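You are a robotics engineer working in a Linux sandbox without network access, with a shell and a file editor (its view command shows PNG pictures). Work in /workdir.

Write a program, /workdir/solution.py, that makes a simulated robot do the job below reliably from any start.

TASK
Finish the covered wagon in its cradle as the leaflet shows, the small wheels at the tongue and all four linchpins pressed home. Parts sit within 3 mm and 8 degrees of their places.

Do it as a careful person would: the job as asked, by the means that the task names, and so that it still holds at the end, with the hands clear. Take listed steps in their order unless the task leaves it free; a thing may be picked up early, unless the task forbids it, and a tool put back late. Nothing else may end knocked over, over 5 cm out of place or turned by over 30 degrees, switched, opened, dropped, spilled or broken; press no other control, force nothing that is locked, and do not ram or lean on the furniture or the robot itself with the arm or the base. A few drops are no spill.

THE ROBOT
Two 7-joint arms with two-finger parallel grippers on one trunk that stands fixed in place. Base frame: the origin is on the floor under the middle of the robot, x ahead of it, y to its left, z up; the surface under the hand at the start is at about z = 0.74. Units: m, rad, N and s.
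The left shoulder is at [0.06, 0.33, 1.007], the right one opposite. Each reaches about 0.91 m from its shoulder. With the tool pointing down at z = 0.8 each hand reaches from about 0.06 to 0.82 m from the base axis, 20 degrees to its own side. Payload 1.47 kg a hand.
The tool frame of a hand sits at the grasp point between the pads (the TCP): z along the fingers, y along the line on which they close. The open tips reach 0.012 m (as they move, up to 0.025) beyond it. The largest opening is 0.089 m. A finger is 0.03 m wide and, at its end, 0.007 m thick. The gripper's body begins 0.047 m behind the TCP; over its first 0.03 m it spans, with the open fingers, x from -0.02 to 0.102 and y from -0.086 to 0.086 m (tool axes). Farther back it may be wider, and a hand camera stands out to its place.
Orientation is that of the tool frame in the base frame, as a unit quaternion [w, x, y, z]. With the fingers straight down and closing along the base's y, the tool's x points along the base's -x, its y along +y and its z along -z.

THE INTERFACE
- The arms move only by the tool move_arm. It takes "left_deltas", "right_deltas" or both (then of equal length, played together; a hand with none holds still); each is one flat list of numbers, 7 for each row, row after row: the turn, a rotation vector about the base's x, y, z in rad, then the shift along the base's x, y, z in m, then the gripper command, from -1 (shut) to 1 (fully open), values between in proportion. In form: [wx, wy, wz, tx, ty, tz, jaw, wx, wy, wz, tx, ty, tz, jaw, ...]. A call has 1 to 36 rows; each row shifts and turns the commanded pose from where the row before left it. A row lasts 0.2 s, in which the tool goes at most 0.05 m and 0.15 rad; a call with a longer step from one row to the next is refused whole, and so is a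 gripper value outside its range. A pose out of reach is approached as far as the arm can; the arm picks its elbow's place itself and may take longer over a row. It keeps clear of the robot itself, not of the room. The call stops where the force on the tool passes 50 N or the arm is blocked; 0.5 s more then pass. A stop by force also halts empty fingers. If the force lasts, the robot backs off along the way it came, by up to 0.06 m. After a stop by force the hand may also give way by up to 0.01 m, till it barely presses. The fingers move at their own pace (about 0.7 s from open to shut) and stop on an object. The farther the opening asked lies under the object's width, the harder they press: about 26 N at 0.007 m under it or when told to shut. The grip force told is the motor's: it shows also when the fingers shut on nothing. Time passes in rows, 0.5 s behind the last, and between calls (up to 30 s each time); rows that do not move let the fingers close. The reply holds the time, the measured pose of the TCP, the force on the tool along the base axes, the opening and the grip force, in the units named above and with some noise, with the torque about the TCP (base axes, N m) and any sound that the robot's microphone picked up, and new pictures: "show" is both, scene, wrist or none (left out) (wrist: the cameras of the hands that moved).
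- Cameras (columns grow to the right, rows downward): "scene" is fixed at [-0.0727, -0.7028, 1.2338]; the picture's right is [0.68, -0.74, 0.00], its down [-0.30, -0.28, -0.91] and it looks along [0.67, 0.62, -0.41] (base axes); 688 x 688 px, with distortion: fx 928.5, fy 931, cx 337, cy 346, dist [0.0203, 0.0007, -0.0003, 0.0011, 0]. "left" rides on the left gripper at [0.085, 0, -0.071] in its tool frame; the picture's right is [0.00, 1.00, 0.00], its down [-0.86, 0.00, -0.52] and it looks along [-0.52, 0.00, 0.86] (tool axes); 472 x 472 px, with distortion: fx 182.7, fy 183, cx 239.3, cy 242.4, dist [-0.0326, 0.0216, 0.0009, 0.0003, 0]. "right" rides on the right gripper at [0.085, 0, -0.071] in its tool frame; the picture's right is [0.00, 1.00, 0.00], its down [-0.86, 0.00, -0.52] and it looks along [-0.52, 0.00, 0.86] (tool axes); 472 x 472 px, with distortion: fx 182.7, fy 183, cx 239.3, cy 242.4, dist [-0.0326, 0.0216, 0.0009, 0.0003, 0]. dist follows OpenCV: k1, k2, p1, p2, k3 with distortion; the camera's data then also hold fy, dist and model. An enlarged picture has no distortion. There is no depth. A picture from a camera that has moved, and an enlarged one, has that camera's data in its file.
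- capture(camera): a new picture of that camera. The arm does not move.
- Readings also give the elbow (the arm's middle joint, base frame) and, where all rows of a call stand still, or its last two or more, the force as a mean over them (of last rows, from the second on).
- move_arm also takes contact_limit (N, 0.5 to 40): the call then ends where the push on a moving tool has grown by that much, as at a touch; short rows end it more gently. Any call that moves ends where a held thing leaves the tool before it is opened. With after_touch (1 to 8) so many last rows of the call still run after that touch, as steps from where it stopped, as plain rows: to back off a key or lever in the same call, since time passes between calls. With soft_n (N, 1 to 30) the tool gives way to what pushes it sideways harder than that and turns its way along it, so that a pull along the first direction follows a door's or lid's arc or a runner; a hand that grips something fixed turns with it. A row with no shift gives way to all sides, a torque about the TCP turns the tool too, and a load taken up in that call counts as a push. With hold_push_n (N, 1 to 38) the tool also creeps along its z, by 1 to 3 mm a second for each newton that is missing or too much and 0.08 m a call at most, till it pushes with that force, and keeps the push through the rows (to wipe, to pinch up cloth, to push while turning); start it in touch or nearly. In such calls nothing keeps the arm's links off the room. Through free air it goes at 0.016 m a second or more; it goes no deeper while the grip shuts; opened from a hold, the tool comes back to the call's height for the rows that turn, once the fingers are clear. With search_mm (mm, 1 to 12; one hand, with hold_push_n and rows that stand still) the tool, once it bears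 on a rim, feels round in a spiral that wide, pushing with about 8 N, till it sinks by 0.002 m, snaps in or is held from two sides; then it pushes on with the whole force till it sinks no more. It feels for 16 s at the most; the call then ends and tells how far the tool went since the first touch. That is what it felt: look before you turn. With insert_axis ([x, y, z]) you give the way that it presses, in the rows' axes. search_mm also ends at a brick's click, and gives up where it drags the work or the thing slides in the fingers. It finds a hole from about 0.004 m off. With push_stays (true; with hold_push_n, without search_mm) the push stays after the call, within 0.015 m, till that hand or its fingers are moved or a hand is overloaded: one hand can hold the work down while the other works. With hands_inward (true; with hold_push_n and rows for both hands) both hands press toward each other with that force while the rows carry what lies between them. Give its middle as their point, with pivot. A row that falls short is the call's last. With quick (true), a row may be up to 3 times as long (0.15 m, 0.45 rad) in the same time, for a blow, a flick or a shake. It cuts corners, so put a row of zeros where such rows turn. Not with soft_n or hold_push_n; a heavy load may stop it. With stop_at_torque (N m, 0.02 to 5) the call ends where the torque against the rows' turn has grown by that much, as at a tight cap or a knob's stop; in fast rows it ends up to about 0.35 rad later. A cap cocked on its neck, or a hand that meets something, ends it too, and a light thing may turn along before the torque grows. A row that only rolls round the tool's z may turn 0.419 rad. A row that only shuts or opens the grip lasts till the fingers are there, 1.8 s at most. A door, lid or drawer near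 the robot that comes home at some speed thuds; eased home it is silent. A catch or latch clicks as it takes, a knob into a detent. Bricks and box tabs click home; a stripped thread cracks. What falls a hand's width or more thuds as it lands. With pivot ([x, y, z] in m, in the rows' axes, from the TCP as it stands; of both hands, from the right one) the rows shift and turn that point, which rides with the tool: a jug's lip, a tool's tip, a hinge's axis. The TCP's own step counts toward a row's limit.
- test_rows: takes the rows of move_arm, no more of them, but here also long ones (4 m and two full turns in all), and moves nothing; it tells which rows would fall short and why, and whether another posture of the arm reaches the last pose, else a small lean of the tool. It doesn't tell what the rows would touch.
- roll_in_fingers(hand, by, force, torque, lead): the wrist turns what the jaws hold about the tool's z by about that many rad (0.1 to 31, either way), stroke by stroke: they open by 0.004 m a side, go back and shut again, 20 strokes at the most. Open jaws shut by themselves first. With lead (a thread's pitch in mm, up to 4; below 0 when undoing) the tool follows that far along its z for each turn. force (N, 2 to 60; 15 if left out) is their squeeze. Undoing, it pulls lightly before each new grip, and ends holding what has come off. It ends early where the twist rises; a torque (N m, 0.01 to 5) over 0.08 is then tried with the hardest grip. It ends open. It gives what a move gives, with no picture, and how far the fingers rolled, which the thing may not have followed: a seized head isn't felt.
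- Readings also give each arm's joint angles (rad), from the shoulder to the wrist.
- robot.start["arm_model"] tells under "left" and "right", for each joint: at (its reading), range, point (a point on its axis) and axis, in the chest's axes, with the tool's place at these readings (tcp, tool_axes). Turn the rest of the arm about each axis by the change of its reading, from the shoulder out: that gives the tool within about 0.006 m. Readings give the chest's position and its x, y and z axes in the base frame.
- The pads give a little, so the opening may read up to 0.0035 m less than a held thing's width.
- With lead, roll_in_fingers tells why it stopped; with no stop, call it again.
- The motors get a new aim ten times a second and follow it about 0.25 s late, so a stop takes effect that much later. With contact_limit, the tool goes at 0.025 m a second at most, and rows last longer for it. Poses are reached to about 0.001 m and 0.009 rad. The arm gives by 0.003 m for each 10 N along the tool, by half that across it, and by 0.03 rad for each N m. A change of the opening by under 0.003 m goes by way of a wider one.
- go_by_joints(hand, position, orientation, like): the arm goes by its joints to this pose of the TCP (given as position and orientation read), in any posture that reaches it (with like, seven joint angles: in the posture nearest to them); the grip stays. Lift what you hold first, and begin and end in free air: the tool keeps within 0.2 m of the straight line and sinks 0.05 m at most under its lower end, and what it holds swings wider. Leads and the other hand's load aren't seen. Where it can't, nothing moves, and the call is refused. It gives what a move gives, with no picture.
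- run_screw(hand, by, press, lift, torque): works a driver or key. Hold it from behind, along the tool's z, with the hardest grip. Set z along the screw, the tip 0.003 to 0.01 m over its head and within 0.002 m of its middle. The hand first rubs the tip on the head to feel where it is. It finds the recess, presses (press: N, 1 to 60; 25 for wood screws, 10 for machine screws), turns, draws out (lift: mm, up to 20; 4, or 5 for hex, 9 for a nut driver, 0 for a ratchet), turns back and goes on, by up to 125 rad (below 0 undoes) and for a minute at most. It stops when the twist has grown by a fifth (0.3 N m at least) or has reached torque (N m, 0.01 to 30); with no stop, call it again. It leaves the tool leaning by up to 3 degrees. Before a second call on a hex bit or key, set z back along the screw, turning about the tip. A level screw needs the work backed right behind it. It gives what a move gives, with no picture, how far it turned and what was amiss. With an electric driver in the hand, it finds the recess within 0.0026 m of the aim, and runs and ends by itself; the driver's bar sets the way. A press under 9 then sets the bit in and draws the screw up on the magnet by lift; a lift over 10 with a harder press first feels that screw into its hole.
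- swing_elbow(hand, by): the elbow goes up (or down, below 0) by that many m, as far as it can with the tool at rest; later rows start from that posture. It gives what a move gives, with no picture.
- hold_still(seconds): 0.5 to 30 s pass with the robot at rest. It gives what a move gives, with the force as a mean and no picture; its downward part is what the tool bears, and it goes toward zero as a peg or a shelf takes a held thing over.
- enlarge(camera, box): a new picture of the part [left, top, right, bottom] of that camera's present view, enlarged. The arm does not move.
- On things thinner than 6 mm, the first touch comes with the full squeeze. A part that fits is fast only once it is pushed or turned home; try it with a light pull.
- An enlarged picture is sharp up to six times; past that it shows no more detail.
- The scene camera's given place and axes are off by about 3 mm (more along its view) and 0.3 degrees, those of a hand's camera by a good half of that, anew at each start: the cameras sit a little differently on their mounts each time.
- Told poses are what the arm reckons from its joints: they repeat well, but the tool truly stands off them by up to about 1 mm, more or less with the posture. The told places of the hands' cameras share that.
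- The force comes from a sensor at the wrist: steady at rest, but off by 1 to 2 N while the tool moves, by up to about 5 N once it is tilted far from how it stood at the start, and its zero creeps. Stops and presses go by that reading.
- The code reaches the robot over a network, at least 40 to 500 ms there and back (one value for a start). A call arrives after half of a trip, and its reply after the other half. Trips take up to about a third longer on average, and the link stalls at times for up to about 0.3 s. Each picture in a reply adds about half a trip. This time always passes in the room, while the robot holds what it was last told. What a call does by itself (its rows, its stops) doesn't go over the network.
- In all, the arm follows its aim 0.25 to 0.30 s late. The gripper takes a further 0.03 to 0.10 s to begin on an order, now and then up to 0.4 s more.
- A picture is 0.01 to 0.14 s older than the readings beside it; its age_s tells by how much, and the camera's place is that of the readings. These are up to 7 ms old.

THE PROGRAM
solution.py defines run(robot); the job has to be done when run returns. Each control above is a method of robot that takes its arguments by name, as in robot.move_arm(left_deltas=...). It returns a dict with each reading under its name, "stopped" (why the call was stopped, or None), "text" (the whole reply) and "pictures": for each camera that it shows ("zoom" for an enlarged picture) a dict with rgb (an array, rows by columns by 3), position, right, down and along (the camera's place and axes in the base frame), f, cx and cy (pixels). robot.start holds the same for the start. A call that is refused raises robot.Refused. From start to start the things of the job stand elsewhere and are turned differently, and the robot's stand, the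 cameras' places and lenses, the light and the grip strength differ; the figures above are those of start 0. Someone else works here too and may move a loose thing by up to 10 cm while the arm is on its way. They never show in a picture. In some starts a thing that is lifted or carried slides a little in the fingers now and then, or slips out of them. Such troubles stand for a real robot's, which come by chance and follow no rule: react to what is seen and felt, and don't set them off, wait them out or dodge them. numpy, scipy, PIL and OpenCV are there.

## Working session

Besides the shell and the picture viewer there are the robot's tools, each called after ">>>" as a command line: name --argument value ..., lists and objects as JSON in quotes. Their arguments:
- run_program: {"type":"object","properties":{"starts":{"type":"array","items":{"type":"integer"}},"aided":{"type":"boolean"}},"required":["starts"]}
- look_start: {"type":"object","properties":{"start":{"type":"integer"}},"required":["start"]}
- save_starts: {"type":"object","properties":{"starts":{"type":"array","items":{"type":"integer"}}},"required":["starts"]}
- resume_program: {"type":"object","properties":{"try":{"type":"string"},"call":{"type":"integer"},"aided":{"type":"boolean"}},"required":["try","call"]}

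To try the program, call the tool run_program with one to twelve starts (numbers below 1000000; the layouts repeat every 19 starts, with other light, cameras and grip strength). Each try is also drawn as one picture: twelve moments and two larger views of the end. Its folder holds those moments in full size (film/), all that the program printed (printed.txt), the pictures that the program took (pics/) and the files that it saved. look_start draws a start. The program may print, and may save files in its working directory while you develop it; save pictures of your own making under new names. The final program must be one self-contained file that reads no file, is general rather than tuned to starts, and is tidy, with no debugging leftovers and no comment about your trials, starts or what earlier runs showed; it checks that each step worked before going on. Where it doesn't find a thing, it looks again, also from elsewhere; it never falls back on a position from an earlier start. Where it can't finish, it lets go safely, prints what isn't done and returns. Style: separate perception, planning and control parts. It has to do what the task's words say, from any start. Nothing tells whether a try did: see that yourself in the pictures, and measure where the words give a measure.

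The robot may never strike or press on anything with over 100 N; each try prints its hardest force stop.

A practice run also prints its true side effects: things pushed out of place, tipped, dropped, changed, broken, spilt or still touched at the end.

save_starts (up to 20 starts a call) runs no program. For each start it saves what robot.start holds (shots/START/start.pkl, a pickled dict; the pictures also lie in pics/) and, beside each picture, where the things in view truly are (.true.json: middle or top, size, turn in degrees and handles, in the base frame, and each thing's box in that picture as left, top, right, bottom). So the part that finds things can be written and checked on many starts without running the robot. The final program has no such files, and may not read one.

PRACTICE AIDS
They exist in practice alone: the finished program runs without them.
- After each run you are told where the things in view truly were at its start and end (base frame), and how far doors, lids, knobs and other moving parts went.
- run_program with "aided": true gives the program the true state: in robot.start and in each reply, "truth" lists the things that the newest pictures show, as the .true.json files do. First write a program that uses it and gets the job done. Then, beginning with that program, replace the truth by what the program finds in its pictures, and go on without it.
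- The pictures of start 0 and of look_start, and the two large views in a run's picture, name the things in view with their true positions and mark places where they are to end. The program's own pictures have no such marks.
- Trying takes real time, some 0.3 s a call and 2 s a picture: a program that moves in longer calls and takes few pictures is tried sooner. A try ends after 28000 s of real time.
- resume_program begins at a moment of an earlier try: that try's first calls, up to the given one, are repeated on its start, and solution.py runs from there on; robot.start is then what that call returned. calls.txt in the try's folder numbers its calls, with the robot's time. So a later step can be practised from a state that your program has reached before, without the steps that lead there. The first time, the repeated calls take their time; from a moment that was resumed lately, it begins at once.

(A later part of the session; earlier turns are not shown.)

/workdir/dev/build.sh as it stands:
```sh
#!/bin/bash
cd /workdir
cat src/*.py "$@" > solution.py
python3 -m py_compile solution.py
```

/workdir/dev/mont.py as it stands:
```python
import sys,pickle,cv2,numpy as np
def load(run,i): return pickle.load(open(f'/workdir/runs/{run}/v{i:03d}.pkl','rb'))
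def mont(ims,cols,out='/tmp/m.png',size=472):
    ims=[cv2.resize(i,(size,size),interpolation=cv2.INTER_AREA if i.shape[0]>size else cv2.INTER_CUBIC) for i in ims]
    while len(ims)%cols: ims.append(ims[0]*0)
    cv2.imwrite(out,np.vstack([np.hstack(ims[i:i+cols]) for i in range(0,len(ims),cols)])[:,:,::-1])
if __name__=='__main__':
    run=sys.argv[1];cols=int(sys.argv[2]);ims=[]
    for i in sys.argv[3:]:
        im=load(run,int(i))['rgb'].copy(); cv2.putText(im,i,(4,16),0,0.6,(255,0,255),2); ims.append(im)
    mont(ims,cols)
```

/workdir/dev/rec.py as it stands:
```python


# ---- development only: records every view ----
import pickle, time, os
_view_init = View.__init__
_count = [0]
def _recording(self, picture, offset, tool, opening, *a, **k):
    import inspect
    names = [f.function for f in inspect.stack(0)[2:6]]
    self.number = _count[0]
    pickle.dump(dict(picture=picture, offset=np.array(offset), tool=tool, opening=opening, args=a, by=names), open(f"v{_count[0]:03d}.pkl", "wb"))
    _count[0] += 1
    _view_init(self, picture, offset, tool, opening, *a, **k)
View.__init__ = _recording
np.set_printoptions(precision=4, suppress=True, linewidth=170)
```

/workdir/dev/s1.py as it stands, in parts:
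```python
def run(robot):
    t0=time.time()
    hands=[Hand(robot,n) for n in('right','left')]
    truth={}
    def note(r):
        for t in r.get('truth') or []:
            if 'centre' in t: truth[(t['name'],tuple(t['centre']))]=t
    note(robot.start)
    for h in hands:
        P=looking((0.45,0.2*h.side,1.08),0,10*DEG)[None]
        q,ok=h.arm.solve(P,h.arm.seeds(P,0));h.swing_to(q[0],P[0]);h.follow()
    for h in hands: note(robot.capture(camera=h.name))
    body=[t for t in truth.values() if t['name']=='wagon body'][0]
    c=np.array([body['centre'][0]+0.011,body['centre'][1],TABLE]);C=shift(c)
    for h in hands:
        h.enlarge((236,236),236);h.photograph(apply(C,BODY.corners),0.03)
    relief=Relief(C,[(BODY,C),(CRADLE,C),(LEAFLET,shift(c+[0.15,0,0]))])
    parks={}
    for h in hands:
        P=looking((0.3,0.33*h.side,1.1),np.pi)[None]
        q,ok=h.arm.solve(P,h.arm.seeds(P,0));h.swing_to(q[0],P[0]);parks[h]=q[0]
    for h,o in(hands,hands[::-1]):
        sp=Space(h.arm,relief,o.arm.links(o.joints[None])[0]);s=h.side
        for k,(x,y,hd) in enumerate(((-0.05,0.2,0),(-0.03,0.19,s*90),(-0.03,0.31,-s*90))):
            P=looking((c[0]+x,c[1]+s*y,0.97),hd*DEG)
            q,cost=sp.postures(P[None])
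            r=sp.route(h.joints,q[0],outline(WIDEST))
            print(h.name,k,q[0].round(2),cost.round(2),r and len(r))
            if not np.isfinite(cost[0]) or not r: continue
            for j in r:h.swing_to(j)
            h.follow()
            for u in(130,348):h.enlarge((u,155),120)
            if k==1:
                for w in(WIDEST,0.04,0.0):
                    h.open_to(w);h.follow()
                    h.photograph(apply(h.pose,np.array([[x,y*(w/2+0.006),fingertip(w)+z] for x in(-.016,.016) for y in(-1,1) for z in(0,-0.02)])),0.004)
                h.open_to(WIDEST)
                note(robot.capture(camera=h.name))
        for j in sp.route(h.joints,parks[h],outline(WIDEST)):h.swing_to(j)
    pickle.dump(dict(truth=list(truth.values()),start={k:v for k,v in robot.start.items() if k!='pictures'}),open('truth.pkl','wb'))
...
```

```bash
cd /workdir/dev; cat > show.py <<'E'
import sys,pickle,cv2,numpy as np
from mont import mont
run=sys.argv[1];cols=int(sys.argv[2]);size=int(sys.argv[3]);ims=[]
for i in sys.argv[4:]:
    im=pickle.load(open(f'/workdir/runs/{run}/v{int(i):03d}.pkl','rb'))['picture']['rgb'].copy(); cv2.putText(im,i,(4,22),0,0.8,(255,0,255),2); ims.append(im)
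mont(ims,cols,size=size)
E
python3 show.py 008_start6 5 380 0 1 2 3 4 5 6 7 8 9 10 11 12 13 14 15 16 20 21 17
```

```text
(no output)
```

View /tmp/m.png

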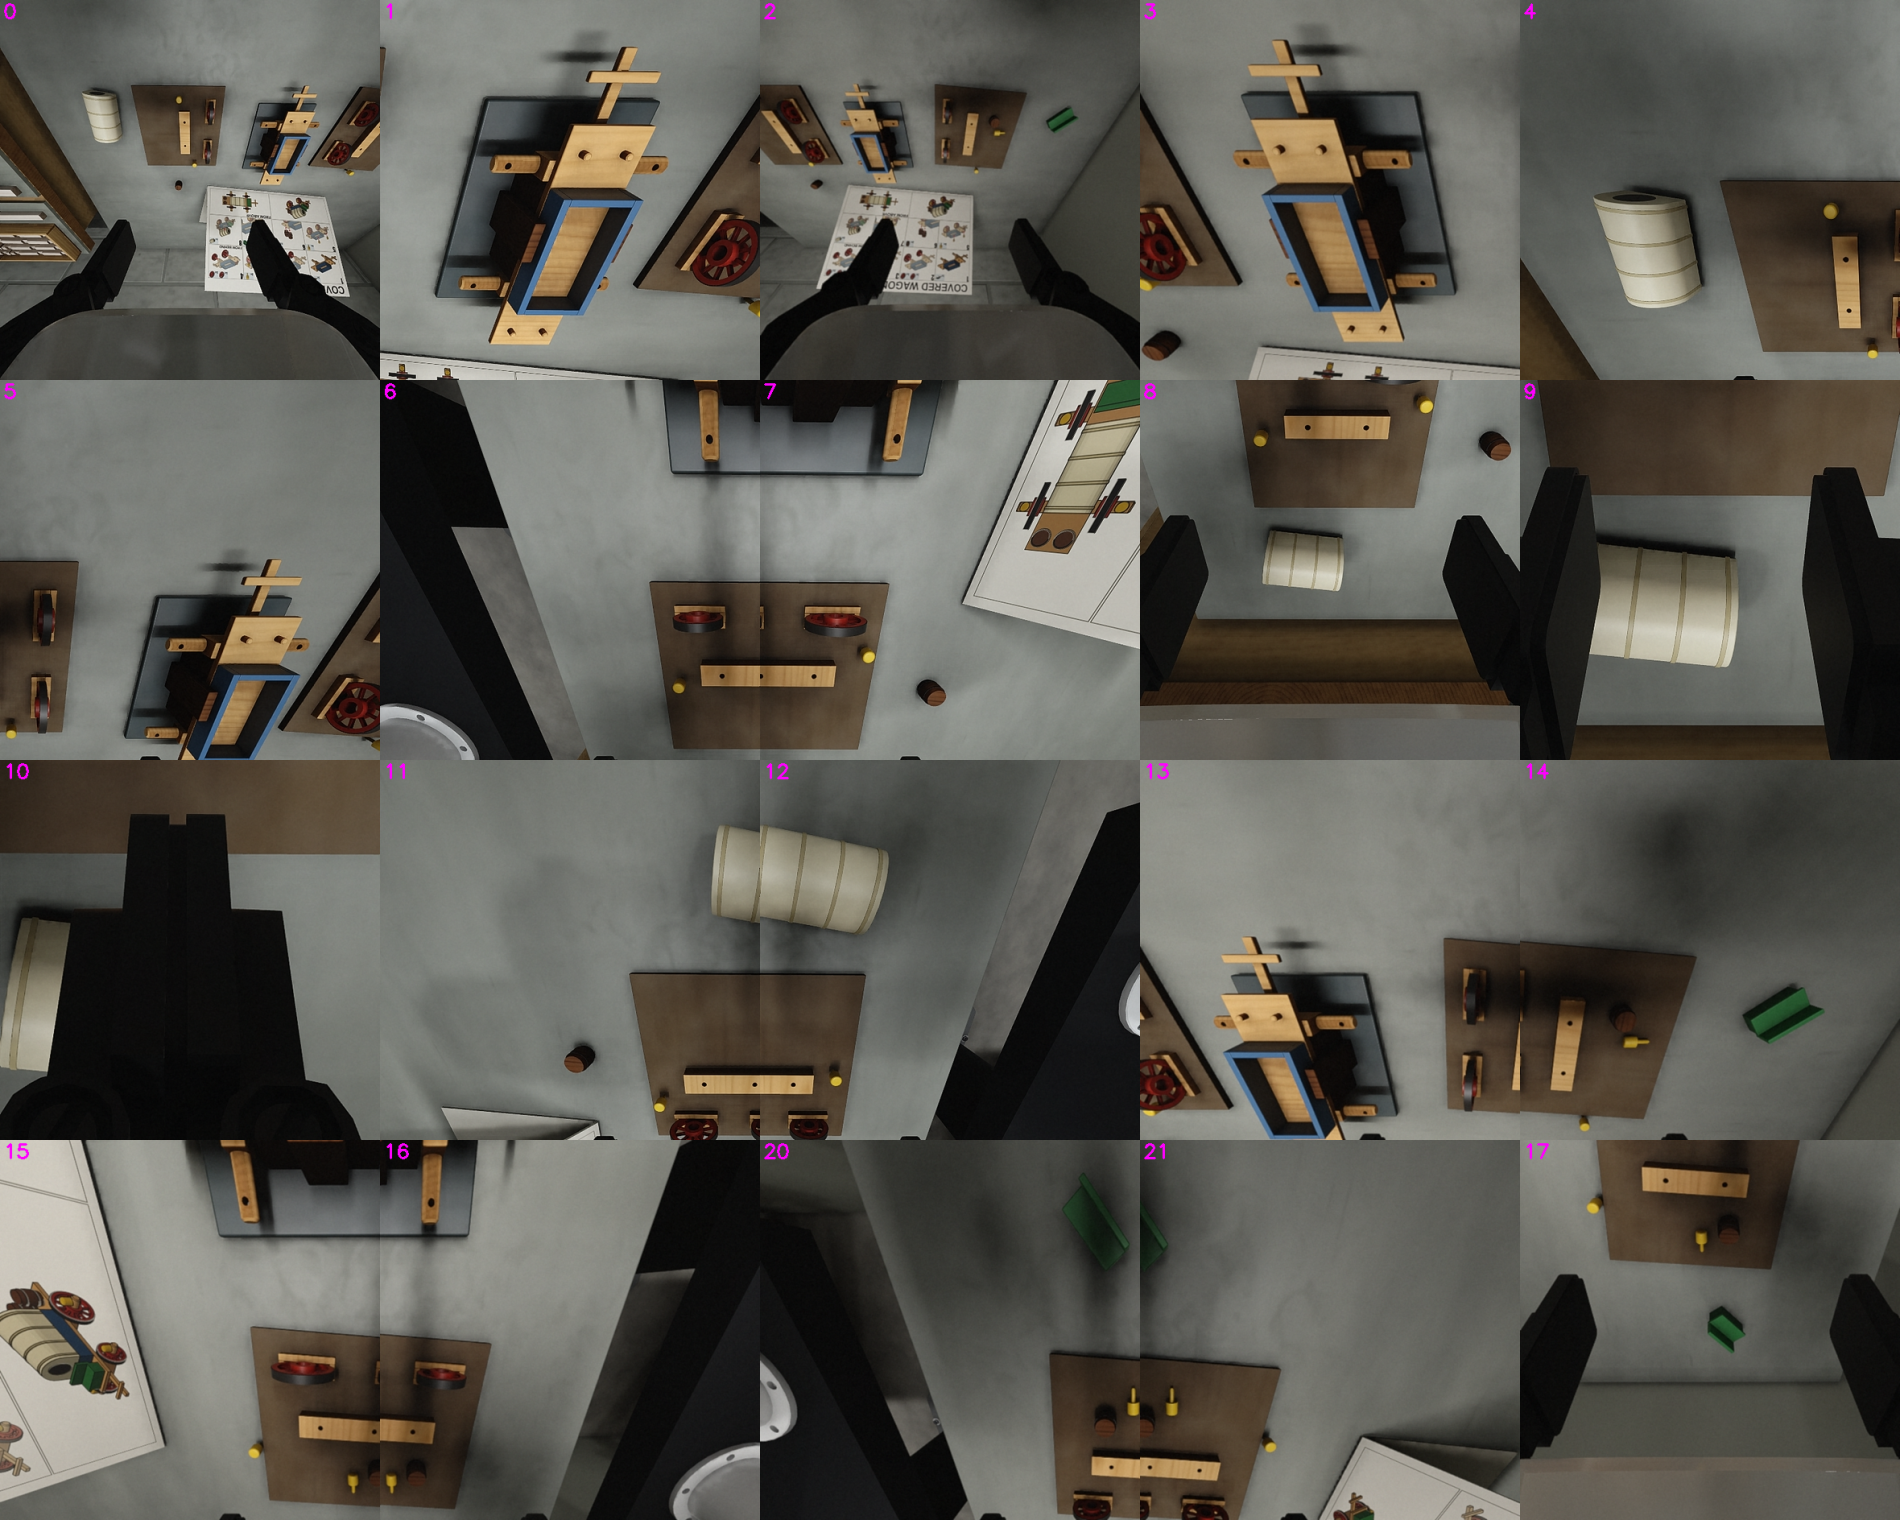

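```bash
cd /workdir; sed -i 's/looking((0.45,0.2\*h.side,1.08),0,10\*DEG)/looking((0.45,0.2*h.side,1.08),15*DEG*h.side,10*DEG)/; s/((-0.05,0.2,0),/((-0.05,0.24,s*25),/; s/for u in(130,348):h.enlarge((u,155),120)/for u in(140,338):h.enlarge((u,150),125)/; s/^            print(h.name,k,.*$//' dev/s1.py; dev/build.sh dev/rec.py dev/s1.py
```

```text
(no output)
```

>>> run_program --starts '[0,3,4,5,7,9,10,11,12,13,16,17]' --aided true

```text
start 0: the program ran to its end; ended at 75 s after 60 calls; force stops 0; side effects: none; picture: runs/009_start0/film.png
truly, at the start (base frame, m): small wagon wheel middle [0.51, 0.147, 0.772], turned 2.0 degrees; large wagon wheel middle [0.6, 0.148, 0.777], turned -180.0 degrees; water barrel middle [0.587, 0.063, 0.754], turned -171.0 degrees; wagon seat middle [0.391, 0.085, 0.758], turned 42.0 degrees; small wagon wheel middle [0.482, -0.21, 0.772], turned -2.0 degrees; large wagon wheel middle [0.572, -0.21, 0.777], turned -180.0 degrees; water barrel middle [0.427, -0.171, 0.754], turned 66.0 degrees; wagon hood middle [0.375, -0.275, 0.77], turned 95.0 degrees; linchpin middle [0.507, 0.186, 0.762], turned -128.0 degrees; linchpin middle [0.557, 0.275, 0.755], turned -12.0 degrees; linchpin middle [0.482, -0.289, 0.762], turned 135.0 degrees; linchpin middle [0.632, -0.363, 0.753], turned 52.0 degrees; wagon body middle [0.539, -0.035, 0.803], turned -90.0 degrees; wagon cradle middle [0.55, -0.035, 0.781], turned -90.0 degrees; hood and wheel board middle [0.53, -0.28, 0.753], turned -90.0 degrees; seat and wheel board middle [0.557, 0.218, 0.753], turned -89.0 degrees
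truly, at the end (base frame, m): small wagon wheel middle [0.51, 0.147, 0.772], turned 2.0 degrees; large wagon wheel middle [0.6, 0.148, 0.777], turned -180.0 degrees; water barrel middle [0.587, 0.063, 0.754], turned -171.0 degrees; wagon seat middle [0.391, 0.085, 0.758], turned 42.0 degrees; small wagon wheel middle [0.482, -0.21, 0.772], turned -2.0 degrees; large wagon wheel middle [0.572, -0.21, 0.777], turned -180.0 degrees; water barrel middle [0.427, -0.171, 0.754], turned 66.0 degrees; wagon hood middle [0.375, -0.275, 0.77], turned 95.0 degrees; linchpin middle [0.507, 0.186, 0.762], turned -128.0 degrees; linchpin middle [0.557, 0.275, 0.755], turned -12.0 degrees; linchpin middle [0.482, -0.289, 0.762], turned 135.0 degrees; linchpin middle [0.632, -0.363, 0.753], turned 52.0 degrees; hood and wheel board middle [0.53, -0.28, 0.753], turned -90.0 degrees
real 115

start 3: the program ran to its end; ended at 57 s after 60 calls; force stops 0; side effects: none; picture: runs/009_start3/film.png
truly, at the start (base frame, m): small wagon wheel middle [0.392, 0.143, 0.772], turned 1.0 degrees; large wagon wheel middle [0.482, 0.142, 0.777], turned 179.0 degrees; water barrel middle [0.267, 0.001, 0.754], turned -61.0 degrees; wagon seat middle [0.366, 0.073, 0.758], turned -114.0 degrees; small wagon wheel middle [0.397, -0.176, 0.772], turned -2.0 degrees; large wagon wheel middle [0.487, -0.176, 0.777], turned -180.0 degrees; water barrel middle [0.327, -0.223, 0.754], turned -8.0 degrees; wagon hood middle [0.288, -0.348, 0.767], turned 3.0 degrees; linchpin middle [0.379, 0.214, 0.762], turned 0.0 degrees; linchpin middle [0.51, 0.218, 0.762], turned -43.0 degrees; linchpin middle [0.395, -0.318, 0.762], turned -140.0 degrees; linchpin middle [0.532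, -0.251, 0.762], turned -47.0 degrees; seat and wheel board middle [0.441, 0.212, 0.753], turned -91.0 degrees; wagon body middle [0.439, -0.035, 0.803], turned -90.0 degrees; wagon cradle middle [0.45, -0.035, 0.781], turned -90.0 degrees; hood and wheel board middle [0.445, -0.246, 0.753], turned -90.0 degrees
truly, at the end (base frame, m): small wagon wheel middle [0.392, 0.143, 0.772], turned 1.0 degrees; large wagon wheel middle [0.482, 0.142, 0.777], turned 179.0 degrees; water barrel middle [0.267, 0.001, 0.754], turned -61.0 degrees; wagon seat middle [0.366, 0.073, 0.758], turned -114.0 degrees; small wagon wheel middle [0.397, -0.176, 0.772], turned -2.0 degrees; large wagon wheel middle [0.487, -0.176, 0.777], turned -180.0 degrees; water barrel middle [0.327, -0.223, 0.754], turned -8.0 degrees; wagon hood middle [0.288, -0.348, 0.767], turned 3.0 degrees; linchpin middle [0.379, 0.214, 0.762], turned 0.0 degrees; linchpin middle [0.51, 0.218, 0.762], turned -43.0 degrees; linchpin middle [0.395, -0.318, 0.762], turned -140.0 degrees; linchpin middle [0.532, -0.251, 0.762], turned -47.0 degrees; hood and wheel board middle [0.445, -0.246, 0.753], turned -90.0 degrees; seat and wheel board middle [0.441, 0.212, 0.753], turned -91.0 degrees; wagon body middle [0.439, -0.035, 0.803], turned -90.0 degrees
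real 97

start 4: the program ran to its end; ended at 87 s after 60 calls; force stops 0; side effects: none; picture: runs/009_start4/film.png
truly, at the start (base frame, m): small wagon wheel middle [0.387, 0.132, 0.772], turned 2.0 degrees; large wagon wheel middle [0.477, 0.132, 0.777], turned 180.0 degrees; water barrel middle [0.507, 0.064, 0.754], turned 87.0 degrees; wagon seat middle [0.3, 0.311, 0.753], turned 77.0 degrees; small wagon wheel middle [0.397, -0.181, 0.772], turned 4.0 degrees; large wagon wheel middle [0.487, -0.173, 0.777], turned -175.0 degrees; water barrel middle [0.431, -0.321, 0.763], turned 116.0 degrees; wagon hood middle [0.279, -0.392, 0.77], turned 117.0 degrees; linchpin middle [0.377, 0.192, 0.762], turned -111.0 degrees; linchpin middle [0.497, 0.171, 0.762], turned 178.0 degrees; linchpin middle [0.417, -0.269, 0.762], turned -104.0 degrees; linchpin middle [0.525, -0.322, 0.762], turned 145.0 degrees; wagon body middle [0.439, -0.035, 0.803], turned -90.0 degrees; wagon cradle middle [0.45, -0.035, 0.781], turned -90.0 degrees; seat and wheel board middle [0.435, 0.202, 0.753], turned -90.0 degrees; hood and wheel board middle [0.451, -0.246, 0.753], turned -85.0 degrees
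truly, at the end (base frame, m): small wagon wheel middle [0.387, 0.132, 0.772], turned 2.0 degrees; large wagon wheel middle [0.477, 0.132, 0.777], turned 180.0 degrees; water barrel middle [0.507, 0.064, 0.754], turned 87.0 degrees; wagon seat middle [0.3, 0.311, 0.753], turned 77.0 degrees; small wagon wheel middle [0.397, -0.181, 0.772], turned 4.0 degrees; large wagon wheel middle [0.487, -0.173, 0.777], turned -175.0 degrees; water barrel middle [0.431, -0.321, 0.763], turned 116.0 degrees; wagon hood middle [0.279, -0.392, 0.77], turned 117.0 degrees; linchpin middle [0.377, 0.192, 0.762], turned -111.0 degrees; linchpin middle [0.497, 0.171, 0.762], turned 178.0 degrees; linchpin middle [0.417, -0.269, 0.762], turned -104.0 degrees; linchpin middle [0.525, -0.322, 0.762], turned 145.0 degrees; hood and wheel board middle [0.451, -0.246, 0.753], turned -85.0 degrees; seat and wheel board middle [0.435, 0.202, 0.753], turned -90.0 degrees; mitre lock knob middle [0.317, -0.72, 0.927], turned to -0.0 degrees (shut 0.0, open 120.0); wagon body middle [0.439, -0.035, 0.803], turned -90.0 degrees
truly, parts that move: mitre lock knob turns from 0 (shut) to 120 (open) degrees: -0 at the start, -0 to -0 on the way, -0 at the end
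real 127

start 5: the program ran to its end; ended at 56 s after 60 calls; force stops 0; side effects: none; picture: runs/009_start5/film.png
truly, at the start (base frame, m): small wagon wheel middle [0.382, 0.09, 0.772], turned 2.0 degrees; large wagon wheel middle [0.472, 0.09, 0.777], turned 179.0 degrees; water barrel middle [0.595, 0.294, 0.754], turned -102.0 degrees; wagon seat middle [0.272, -0.052, 0.758], turned -145.0 degrees; small wagon wheel middle [0.393, -0.28, 0.772], turned -12.0 degrees; large wagon wheel middle [0.48, -0.302, 0.777], turned 165.0 degrees; water barrel middle [0.357, -0.315, 0.763], turned 179.0 degrees; wagon hood middle [0.52, -0.474, 0.776], turned 42.0 degrees; linchpin middle [0.324, 0.219, 0.753], turned -111.0 degrees; linchpin middle [0.417, 0.224, 0.762], turned 90.0 degrees; linchpin middle [0.406, -0.312, 0.762], turned 19.0 degrees; linchpin middle [0.521, -0.349, 0.762], turned 11.0 degrees; seat and wheel board middle [0.43, 0.16, 0.753], turned -90.0 degrees; wagon body middle [0.439, -0.085, 0.803], turned -90.0 degrees; wagon cradle middle [0.45, -0.085, 0.781], turned -90.0 degrees; hood and wheel board middle [0.422, -0.359, 0.753], turned -104.0 degrees
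truly, at the end (base frame, m): small wagon wheel middle [0.382, 0.09, 0.772], turned 2.0 degrees; large wagon wheel middle [0.472, 0.09, 0.777], turned 179.0 degrees; water barrel middle [0.595, 0.294, 0.754], turned -102.0 degrees; wagon seat middle [0.272, -0.052, 0.758], turned -145.0 degrees; small wagon wheel middle [0.393, -0.28, 0.772], turned -12.0 degrees; large wagon wheel middle [0.48, -0.302, 0.777], turned 165.0 degrees; water barrel middle [0.357, -0.315, 0.763], turned 179.0 degrees; wagon hood middle [0.52, -0.474, 0.776], turned 42.0 degrees; linchpin middle [0.324, 0.219, 0.753], turned -111.0 degrees; linchpin middle [0.417, 0.224, 0.762], turned 90.0 degrees; linchpin middle [0.406, -0.312, 0.762], turned 19.0 degrees; linchpin middle [0.521, -0.349, 0.762], turned 11.0 degrees; hood and wheel board middle [0.422, -0.359, 0.753], turned -104.0 degrees; wagon body middle [0.439, -0.085, 0.803], turned -90.0 degrees; seat and wheel board middle [0.43, 0.16, 0.753], turned -90.0 degrees; wagon cradle middle [0.45, -0.085, 0.781], turned -90.0 degrees
truly, parts that move: mitre lock knob turns from 0 (shut) to 120 (open) degrees: -0 at the start, -0 to -0 on the way, -0 at the end
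real 98

start 7: the program ran to its end; ended at 76 s after 60 calls; force stops 0; side effects: none; picture: runs/009_start7/film.png
truly, at the start (base frame, m): small wagon wheel middle [0.632, 0.09, 0.772], turned 2.0 degrees; large wagon wheel middle [0.722, 0.09, 0.777], turned 179.0 degrees; water barrel middle [0.809, 0.152, 0.754], turned -85.0 degrees; wagon seat middle [0.521, 0.243, 0.758], turned -173.0 degrees; small wagon wheel middle [0.635, -0.235, 0.772], turned -2.0 degrees; large wagon wheel middle [0.725, -0.236, 0.777], turned 180.0 degrees; water barrel middle [0.535, -0.065, 0.754], turned 96.0 degrees; wagon hood middle [0.521, -0.231, 0.77], turned -33.0 degrees; linchpin middle [0.552, 0.148, 0.753], turned 12.0 degrees; linchpin middle [0.708, 0.148, 0.765], turned -90.0 degrees; linchpin middle [0.61, -0.4, 0.762], turned 151.0 degrees; linchpin middle [0.731, -0.383, 0.762], turned -179.0 degrees; wagon body middle [0.689, -0.085, 0.803], turned -90.0 degrees
truly, at the end (base frame, m): small wagon wheel middle [0.632, 0.09, 0.772], turned 2.0 degrees; large wagon wheel middle [0.722, 0.09, 0.777], turned 179.0 degrees; water barrel middle [0.809, 0.152, 0.754], turned -85.0 degrees; wagon seat middle [0.521, 0.243, 0.758], turned -173.0 degrees; small wagon wheel middle [0.635, -0.235, 0.772], turned -2.0 degrees; large wagon wheel middle [0.725, -0.236, 0.777], turned 180.0 degrees; water barrel middle [0.535, -0.065, 0.754], turned 96.0 degrees; wagon hood middle [0.521, -0.231, 0.77], turned -33.0 degrees; linchpin middle [0.552, 0.148, 0.753], turned 12.0 degrees; linchpin middle [0.708, 0.148, 0.765], turned -90.0 degrees; linchpin middle [0.61, -0.4, 0.762], turned 151.0 degrees; linchpin middle [0.731, -0.383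, 0.762], turned -179.0 degrees
real 94

start 9: the program ran to its end; ended at 68 s after 60 calls; force stops 0; side effects: none; picture: runs/009_start9/film.png
truly, at the start (base frame, m): small wagon wheel middle [0.382, 0.14, 0.772], turned 2.0 degrees; large wagon wheel middle [0.472, 0.14, 0.777], turned 179.0 degrees; water barrel middle [0.285, 0.001, 0.754], turned 60.0 degrees; wagon seat middle [0.583, 0.33, 0.758], turned 141.0 degrees; small wagon wheel middle [0.393, -0.263, 0.772], turned 7.0 degrees; large wagon wheel middle [0.483, -0.258, 0.777], turned -178.0 degrees; water barrel middle [0.255, -0.059, 0.754], turned 130.0 degrees; wagon hood middle [0.523, -0.383, 0.779], turned 83.0 degrees; linchpin middle [0.351, 0.179, 0.762], turned -121.0 degrees; linchpin middle [0.509, 0.223, 0.762], turned 138.0 degrees; linchpin middle [0.388, -0.351, 0.762], turned -77.0 degrees; linchpin middle [0.541, -0.294, 0.753], turned 135.0 degrees; wagon body middle [0.439, -0.035, 0.803], turned -90.0 degrees; wagon cradle middle [0.45, -0.035, 0.781], turned -90.0 degrees; seat and wheel board middle [0.43, 0.21, 0.753], turned -90.0 degrees; wagon leaflet middle [0.736, -0.025, 0.873], turned -90.0 degrees
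truly, at the end (base frame, m): small wagon wheel middle [0.382, 0.14, 0.772], turned 2.0 degrees; large wagon wheel middle [0.472, 0.14, 0.777], turned 179.0 degrees; water barrel middle [0.285, 0.001, 0.754], turned 60.0 degrees; wagon seat middle [0.583, 0.33, 0.758], turned 141.0 degrees; small wagon wheel middle [0.393, -0.263, 0.772], turned 7.0 degrees; large wagon wheel middle [0.483, -0.258, 0.777], turned -178.0 degrees; water barrel middle [0.255, -0.059, 0.754], turned 130.0 degrees; wagon hood middle [0.523, -0.383, 0.779], turned 83.0 degrees; linchpin middle [0.351, 0.179, 0.762], turned -121.0 degrees; linchpin middle [0.509, 0.223, 0.762], turned 138.0 degrees; linchpin middle [0.388, -0.351, 0.762], turned -77.0 degrees; linchpin middle [0.541, -0.294, 0.753], turned 135.0 degrees; hood and wheel board middle [0.444, -0.33, 0.753], turned -87.0 degrees; seat and wheel board middle [0.43, 0.21, 0.753], turned -90.0 degrees; mitre lock knob middle [0.317, -0.72, 0.927], turned to -0.0 degrees (shut 0.0, open 120.0); wagon body middle [0.439, -0.035, 0.803], turned -90.0 degrees
truly, parts that move: mitre lock knob turns from 0 (shut) to 120 (open) degrees: -0 at the start, -0 to -0 on the way, -0 at the end
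real 104

start 10: the program ran to its end; ended at 81 s after 60 calls; force stops 0; side effects: none; picture: runs/009_start10/film.png
truly, at the start (base frame, m): small wagon wheel middle [0.515, 0.178, 0.772], turned 11.0 degrees; large wagon wheel middle [0.603, 0.194, 0.777], turned -170.0 degrees; water barrel middle [0.542, 0.112, 0.754], turned 176.0 degrees; wagon seat middle [0.447, 0.347, 0.765], turned 121.0 degrees; small wagon wheel middle [0.485, -0.155, 0.772], turned -2.0 degrees; large wagon wheel middle [0.575, -0.155, 0.777], turned -180.0 degrees; water barrel middle [0.368, -0.242, 0.754], turned -75.0 degrees; wagon hood middle [0.378, -0.119, 0.77], turned -36.0 degrees; linchpin middle [0.498, 0.306, 0.755], turned -177.0 degrees; linchpin middle [0.52, 0.312, 0.762], turned 24.0 degrees; linchpin middle [0.476, -0.252, 0.762], turned 143.0 degrees; linchpin middle [0.637, -0.193, 0.753], turned 36.0 degrees; wagon body middle [0.539, 0.015, 0.803], turned -90.0 degrees; wagon cradle middle [0.55, 0.015, 0.781], turned -90.0 degrees; seat and wheel board middle [0.55, 0.255, 0.753], turned -80.0 degrees; hood and wheel board middle [0.532, -0.225, 0.753], turned -90.0 degrees
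truly, at the end (base frame, m): small wagon wheel middle [0.515, 0.178, 0.772], turned 11.0 degrees; large wagon wheel middle [0.603, 0.194, 0.777], turned -170.0 degrees; water barrel middle [0.542, 0.112, 0.754], turned 176.0 degrees; wagon seat middle [0.447, 0.347, 0.765], turned 121.0 degrees; small wagon wheel middle [0.485, -0.155, 0.772], turned -2.0 degrees; large wagon wheel middle [0.575, -0.155, 0.777], turned -180.0 degrees; water barrel middle [0.368, -0.242, 0.754], turned -75.0 degrees; wagon hood middle [0.378, -0.119, 0.77], turned -36.0 degrees; linchpin middle [0.498, 0.306, 0.755], turned -177.0 degrees; linchpin middle [0.52, 0.312, 0.762], turned 24.0 degrees; linchpin middle [0.476, -0.252, 0.762], turned 143.0 degrees; linchpin middle [0.637, -0.193, 0.753], turned 36.0 degrees; mitre gauge head middle [0.417, -0.679, 0.885], turned to -0.0 degrees (shut 0.0, open 60.0); hood and wheel board middle [0.532, -0.225, 0.753], turned -90.0 degrees; seat and wheel board middle [0.55, 0.255, 0.753], turned -80.0 degrees
truly, parts that move: mitre gauge head turns from 0 (shut) to 60 (open) degrees: -0 at the start, -0 to -0 on the way, -0 at the end
real 113

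start 11: the program ran to its end; ended at 60 s after 60 calls; force stops 0; side effects: none; picture: runs/009_start11/film.png
truly, at the start (base frame, m): small wagon wheel middle [0.383, 0.117, 0.772], turned -8.0 degrees; large wagon wheel middle [0.472, 0.103, 0.777], turned 171.0 degrees; water barrel middle [0.257, -0.052, 0.754], turned 134.0 degrees; wagon seat middle [0.384, 0.233, 0.767], turned -164.0 degrees; small wagon wheel middle [0.382, -0.21, 0.772], turned -2.0 degrees; large wagon wheel middle [0.472, -0.21, 0.777], turned -179.0 degrees; water barrel middle [0.368, -0.261, 0.763], turned 179.0 degrees; wagon hood middle [0.644, -0.329, 0.77], turned 164.0 degrees; linchpin middle [0.439, 0.268, 0.762], turned 153.0 degrees; linchpin middle [0.518, 0.218, 0.762], turned -176.0 degrees; linchpin middle [0.316, -0.269, 0.753], turned 25.0 degrees; linchpin middle [0.478, -0.24, 0.755], turned 1.0 degrees; wagon body middle [0.439, -0.035, 0.803], turned -90.0 degrees; seat and wheel board middle [0.442, 0.178, 0.753], turned -99.0 degrees; wagon cradle middle [0.45, -0.035, 0.781], turned -90.0 degrees; hood and wheel board middle [0.43, -0.28, 0.753], turned -90.0 degrees
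truly, at the end (base frame, m): small wagon wheel middle [0.383, 0.117, 0.772], turned -8.0 degrees; large wagon wheel middle [0.472, 0.103, 0.777], turned 171.0 degrees; water barrel middle [0.257, -0.052, 0.754], turned 134.0 degrees; wagon seat middle [0.384, 0.233, 0.767], turned -164.0 degrees; small wagon wheel middle [0.382, -0.21, 0.772], turned -2.0 degrees; large wagon wheel middle [0.472, -0.21, 0.777], turned -179.0 degrees; water barrel middle [0.368, -0.261, 0.763], turned 179.0 degrees; wagon hood middle [0.644, -0.329, 0.77], turned 164.0 degrees; linchpin middle [0.439, 0.268, 0.762], turned 153.0 degrees; linchpin middle [0.518, 0.218, 0.762], turned -176.0 degrees; linchpin middle [0.316, -0.269, 0.753], turned 25.0 degrees; linchpin middle [0.478, -0.24, 0.755], turned 1.0 degrees; hood and wheel board middle [0.43, -0.28, 0.753], turned -90.0 degrees; seat and wheel board middle [0.442, 0.178, 0.753], turned -99.0 degrees; mitre lock knob middle [0.317, -0.72, 0.927], turned to -0.0 degrees (shut 0.0, open 120.0); wagon body middle [0.439, -0.035, 0.803], turned -90.0 degrees
truly, parts that move: mitre lock knob turns from 0 (shut) to 120 (open) degrees: -0 at the start, -0 to -0 on the way, -0 at the end
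real 83

start 12: the program ran to its end; ended at 64 s after 60 calls; force stops 0; side effects: none; picture: runs/009_start12/film.png
truly, at the start (base frame, m): small wagon wheel middle [0.532, 0.09, 0.772], turned 2.0 degrees; large wagon wheel middle [0.622, 0.09, 0.777], turned 180.0 degrees; water barrel middle [0.441, 0.222, 0.754], turned -9.0 degrees; wagon seat middle [0.721, 0.083, 0.758], turned -135.0 degrees; small wagon wheel middle [0.532, -0.26, 0.772], turned 2.0 degrees; large wagon wheel middle [0.622, -0.26, 0.777], turned 179.0 degrees; water barrel middle [0.436, -0.21, 0.754], turned 146.0 degrees; wagon hood middle [0.504, -0.469, 0.775], turned -14.0 degrees; linchpin middle [0.509, 0.194, 0.762], turned 124.0 degrees; linchpin middle [0.674, 0.21, 0.762], turned 82.0 degrees; linchpin middle [0.436, -0.287, 0.753], turned -155.0 degrees; linchpin middle [0.608, -0.318, 0.765], turned -90.0 degrees; wagon body middle [0.589, -0.085, 0.803], turned -90.0 degrees; seat and wheel board middle [0.58, 0.16, 0.753], turned -90.0 degrees; wagon cradle middle [0.6, -0.085, 0.781], turned -90.0 degrees
truly, at the end (base frame, m): small wagon wheel middle [0.532, 0.09, 0.772], turned 2.0 degrees; large wagon wheel middle [0.622, 0.09, 0.777], turned 180.0 degrees; water barrel middle [0.441, 0.222, 0.754], turned -9.0 degrees; wagon seat middle [0.721, 0.083, 0.758], turned -135.0 degrees; small wagon wheel middle [0.532, -0.26, 0.772], turned 2.0 degrees; large wagon wheel middle [0.622, -0.26, 0.777], turned 179.0 degrees; water barrel middle [0.436, -0.21, 0.754], turned 146.0 degrees; wagon hood middle [0.504, -0.469, 0.775], turned -14.0 degrees; linchpin middle [0.509, 0.194, 0.762], turned 124.0 degrees; linchpin middle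 [0.674, 0.21, 0.762], turned 82.0 degrees; linchpin middle [0.436, -0.287, 0.753], turned -155.0 degrees; linchpin middle [0.608, -0.318, 0.765], turned -90.0 degrees
real 97

start 13: the program ran to its end; ended at 83 s after 60 calls; force stops 0; side effects: none; picture: runs/009_start13/film.png
truly, at the start (base frame, m): small wagon wheel middle [0.432, 0.09, 0.772], turned 2.0 degrees; large wagon wheel middle [0.522, 0.09, 0.777], turned 179.0 degrees; water barrel middle [0.55, 0.183, 0.763], turned 179.0 degrees; wagon seat middle [0.455, 0.305, 0.758], turned -107.0 degrees; small wagon wheel middle [0.432, -0.26, 0.772], turned 6.0 degrees; large wagon wheel middle [0.522, -0.26, 0.777], turned 178.0 degrees; water barrel middle [0.321, -0.106, 0.754], turned -63.0 degrees; wagon hood middle [0.485, -0.42, 0.779], turned 77.0 degrees; linchpin middle [0.443, 0.124, 0.762], turned 39.0 degrees; linchpin middle [0.5, 0.125, 0.762], turned 179.0 degrees; linchpin middle [0.444, -0.337, 0.762], turned 69.0 degrees; linchpin middle [0.59, -0.396, 0.753], turned 9.0 degrees; wagon body middle [0.489, -0.085, 0.803], turned -90.0 degrees; wagon cradle middle [0.5, -0.085, 0.781], turned -90.0 degrees; seat and wheel board middle [0.48, 0.16, 0.753], turned -90.0 degrees; hood and wheel board middle [0.48, -0.33, 0.753], turned -90.0 degrees
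truly, at the end (base frame, m): small wagon wheel middle [0.432, 0.09, 0.772], turned 2.0 degrees; large wagon wheel middle [0.522, 0.09, 0.777], turned 179.0 degrees; water barrel middle [0.55, 0.183, 0.763], turned 179.0 degrees; wagon seat middle [0.455, 0.305, 0.758], turned -107.0 degrees; small wagon wheel middle [0.432, -0.26, 0.772], turned 6.0 degrees; large wagon wheel middle [0.522, -0.26, 0.777], turned 178.0 degrees; water barrel middle [0.321, -0.106, 0.754], turned -63.0 degrees; wagon hood middle [0.485, -0.42, 0.779], turned 77.0 degrees; linchpin middle [0.443, 0.124, 0.762], turned 39.0 degrees; linchpin middle [0.5, 0.125, 0.762], turned 179.0 degrees; linchpin middle [0.444, -0.337, 0.762], turned 69.0 degrees; linchpin middle [0.59, -0.396, 0.753], turned 9.0 degrees; hood and wheel board middle [0.48, -0.33, 0.753], turned -90.0 degrees; seat and wheel board middle [0.48, 0.16, 0.753], turned -90.0 degrees; wagon body middle [0.489, -0.085, 0.803], turned -90.0 degrees
truly, parts that move: mitre lock knob turns from 0 (shut) to 120 (open) degrees: -0 at the start, -0 to -0 on the way, -0 at the end
real 112

start 16: the program ran to its end; ended at 68 s after 60 calls; force stops 0; side effects: none; picture: runs/009_start16/film.png
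truly, at the start (base frame, m): small wagon wheel middle [0.432, 0.09, 0.772], turned 2.0 degrees; large wagon wheel middle [0.522, 0.09, 0.777], turned 179.0 degrees; water barrel middle [0.555, 0.022, 0.754], turned -138.0 degrees; wagon seat middle [0.554, 0.154, 0.767], turned -70.0 degrees; small wagon wheel middle [0.432, -0.26, 0.772], turned 1.0 degrees; large wagon wheel middle [0.522, -0.26, 0.777], turned 180.0 degrees; water barrel middle [0.331, -0.1, 0.754], turned -170.0 degrees; wagon hood middle [0.562, -0.464, 0.774], turned 67.0 degrees; linchpin middle [0.403, 0.171, 0.762], turned 71.0 degrees; linchpin middle [0.506, 0.219, 0.762], turned -91.0 degrees; linchpin middle [0.366, -0.295, 0.753], turned 7.0 degrees; linchpin middle [0.532, -0.34, 0.762], turned 61.0 degrees; wagon body middle [0.489, -0.085, 0.803], turned -90.0 degrees; seat and wheel board middle [0.48, 0.16, 0.753], turned -90.0 degrees; wagon cradle middle [0.5, -0.085, 0.781], turned -90.0 degrees
truly, at the end (base frame, m): small wagon wheel middle [0.432, 0.09, 0.772], turned 2.0 degrees; large wagon wheel middle [0.522, 0.09, 0.777], turned 179.0 degrees; water barrel middle [0.555, 0.022, 0.754], turned -138.0 degrees; wagon seat middle [0.554, 0.154, 0.767], turned -70.0 degrees; small wagon wheel middle [0.432, -0.26, 0.772], turned 1.0 degrees; large wagon wheel middle [0.522, -0.26, 0.777], turned 180.0 degrees; water barrel middle [0.331, -0.1, 0.754], turned -170.0 degrees; wagon hood middle [0.562, -0.464, 0.774], turned 67.0 degrees; linchpin middle [0.403, 0.171, 0.762], turned 71.0 degrees; linchpin middle [0.506, 0.219, 0.762], turned -91.0 degrees; linchpin middle [0.366, -0.295, 0.753], turned 7.0 degrees; linchpin middle [0.532, -0.34, 0.762], turned 61.0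 degrees; hood and wheel board middle [0.48, -0.33, 0.753], turned -90.0 degrees; seat and wheel board middle [0.48, 0.16, 0.753], turned -90.0 degrees; wagon body middle [0.489, -0.085, 0.803], turned -90.0 degrees
truly, parts that move: mitre lock knob turns from 0 (shut) to 120 (open) degrees: -0 at the start, -0 to -0 on the way, -0 at the end
real 89

start 17: the program ran to its end; ended at 77 s after 60 calls; force stops 0; side effects: none; picture: runs/009_start17/film.png
truly, at the start (base frame, m): small wagon wheel middle [0.432, 0.19, 0.772], turned 2.0 degrees; large wagon wheel middle [0.522, 0.19, 0.777], turned 179.0 degrees; water barrel middle [0.544, 0.128, 0.754], turned -6.0 degrees; wagon seat middle [0.325, 0.145, 0.758], turned 25.0 degrees; small wagon wheel middle [0.437, -0.137, 0.772], turned 6.0 degrees; large wagon wheel middle [0.527, -0.135, 0.777], turned -180.0 degrees; water barrel middle [0.372, -0.219, 0.754], turned 106.0 degrees; wagon hood middle [0.598, -0.292, 0.777], turned 83.0 degrees; linchpin middle [0.481, 0.219, 0.762], turned -124.0 degrees; linchpin middle [0.607, 0.222, 0.753], turned -49.0 degrees; linchpin middle [0.391, -0.272, 0.753], turned 10.0 degrees; linchpin middle [0.515, -0.193, 0.765], turned -89.0 degrees; wagon body middle [0.489, 0.015, 0.803], turned -90.0 degrees; hood and wheel board middle [0.487, -0.206, 0.753], turned -89.0 degrees; wagon cradle middle [0.5, 0.015, 0.781], turned -90.0 degrees; seat and wheel board middle [0.48, 0.26, 0.753], turned -90.0 degrees
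truly, at the end (base frame, m): small wagon wheel middle [0.432, 0.19, 0.772], turned 2.0 degrees; large wagon wheel middle [0.522, 0.19, 0.777], turned 179.0 degrees; water barrel middle [0.544, 0.128, 0.754], turned -6.0 degrees; wagon seat middle [0.325, 0.145, 0.758], turned 25.0 degrees; small wagon wheel middle [0.437, -0.137, 0.772], turned 6.0 degrees; large wagon wheel middle [0.527, -0.135, 0.777], turned -180.0 degrees; water barrel middle [0.372, -0.219, 0.754], turned 106.0 degrees; wagon hood middle [0.598, -0.292, 0.777], turned 83.0 degrees; linchpin middle [0.481, 0.219, 0.762], turned -124.0 degrees; linchpin middle [0.607, 0.222, 0.753], turned -49.0 degrees; linchpin middle [0.391, -0.272, 0.753], turned 10.0 degrees; linchpin middle [0.515, -0.193, 0.765], turned -89.0 degrees; mitre lock knob middle [0.367, -0.67, 0.927], turned to -0.0 degrees (shut 0.0, open 120.0); seat and wheel board middle [0.48, 0.26, 0.753], turned -90.0 degrees; mitre gauge head middle [0.367, -0.679, 0.885], turned to -0.0 degrees (shut 0.0, open 60.0); hood and wheel board middle [0.487, -0.206, 0.753], turned -89.0 degrees
truly, parts that move: mitre lock knob turns from 0 (shut) to 120 (open) degrees: -0 at the start, -0 to -0 on the way, -0 at the end; mitre gauge head turns from 0 (shut) to 60 (open) degrees: -0 at the start, -0 to -0 on the way, -0 at the end
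real 96
```

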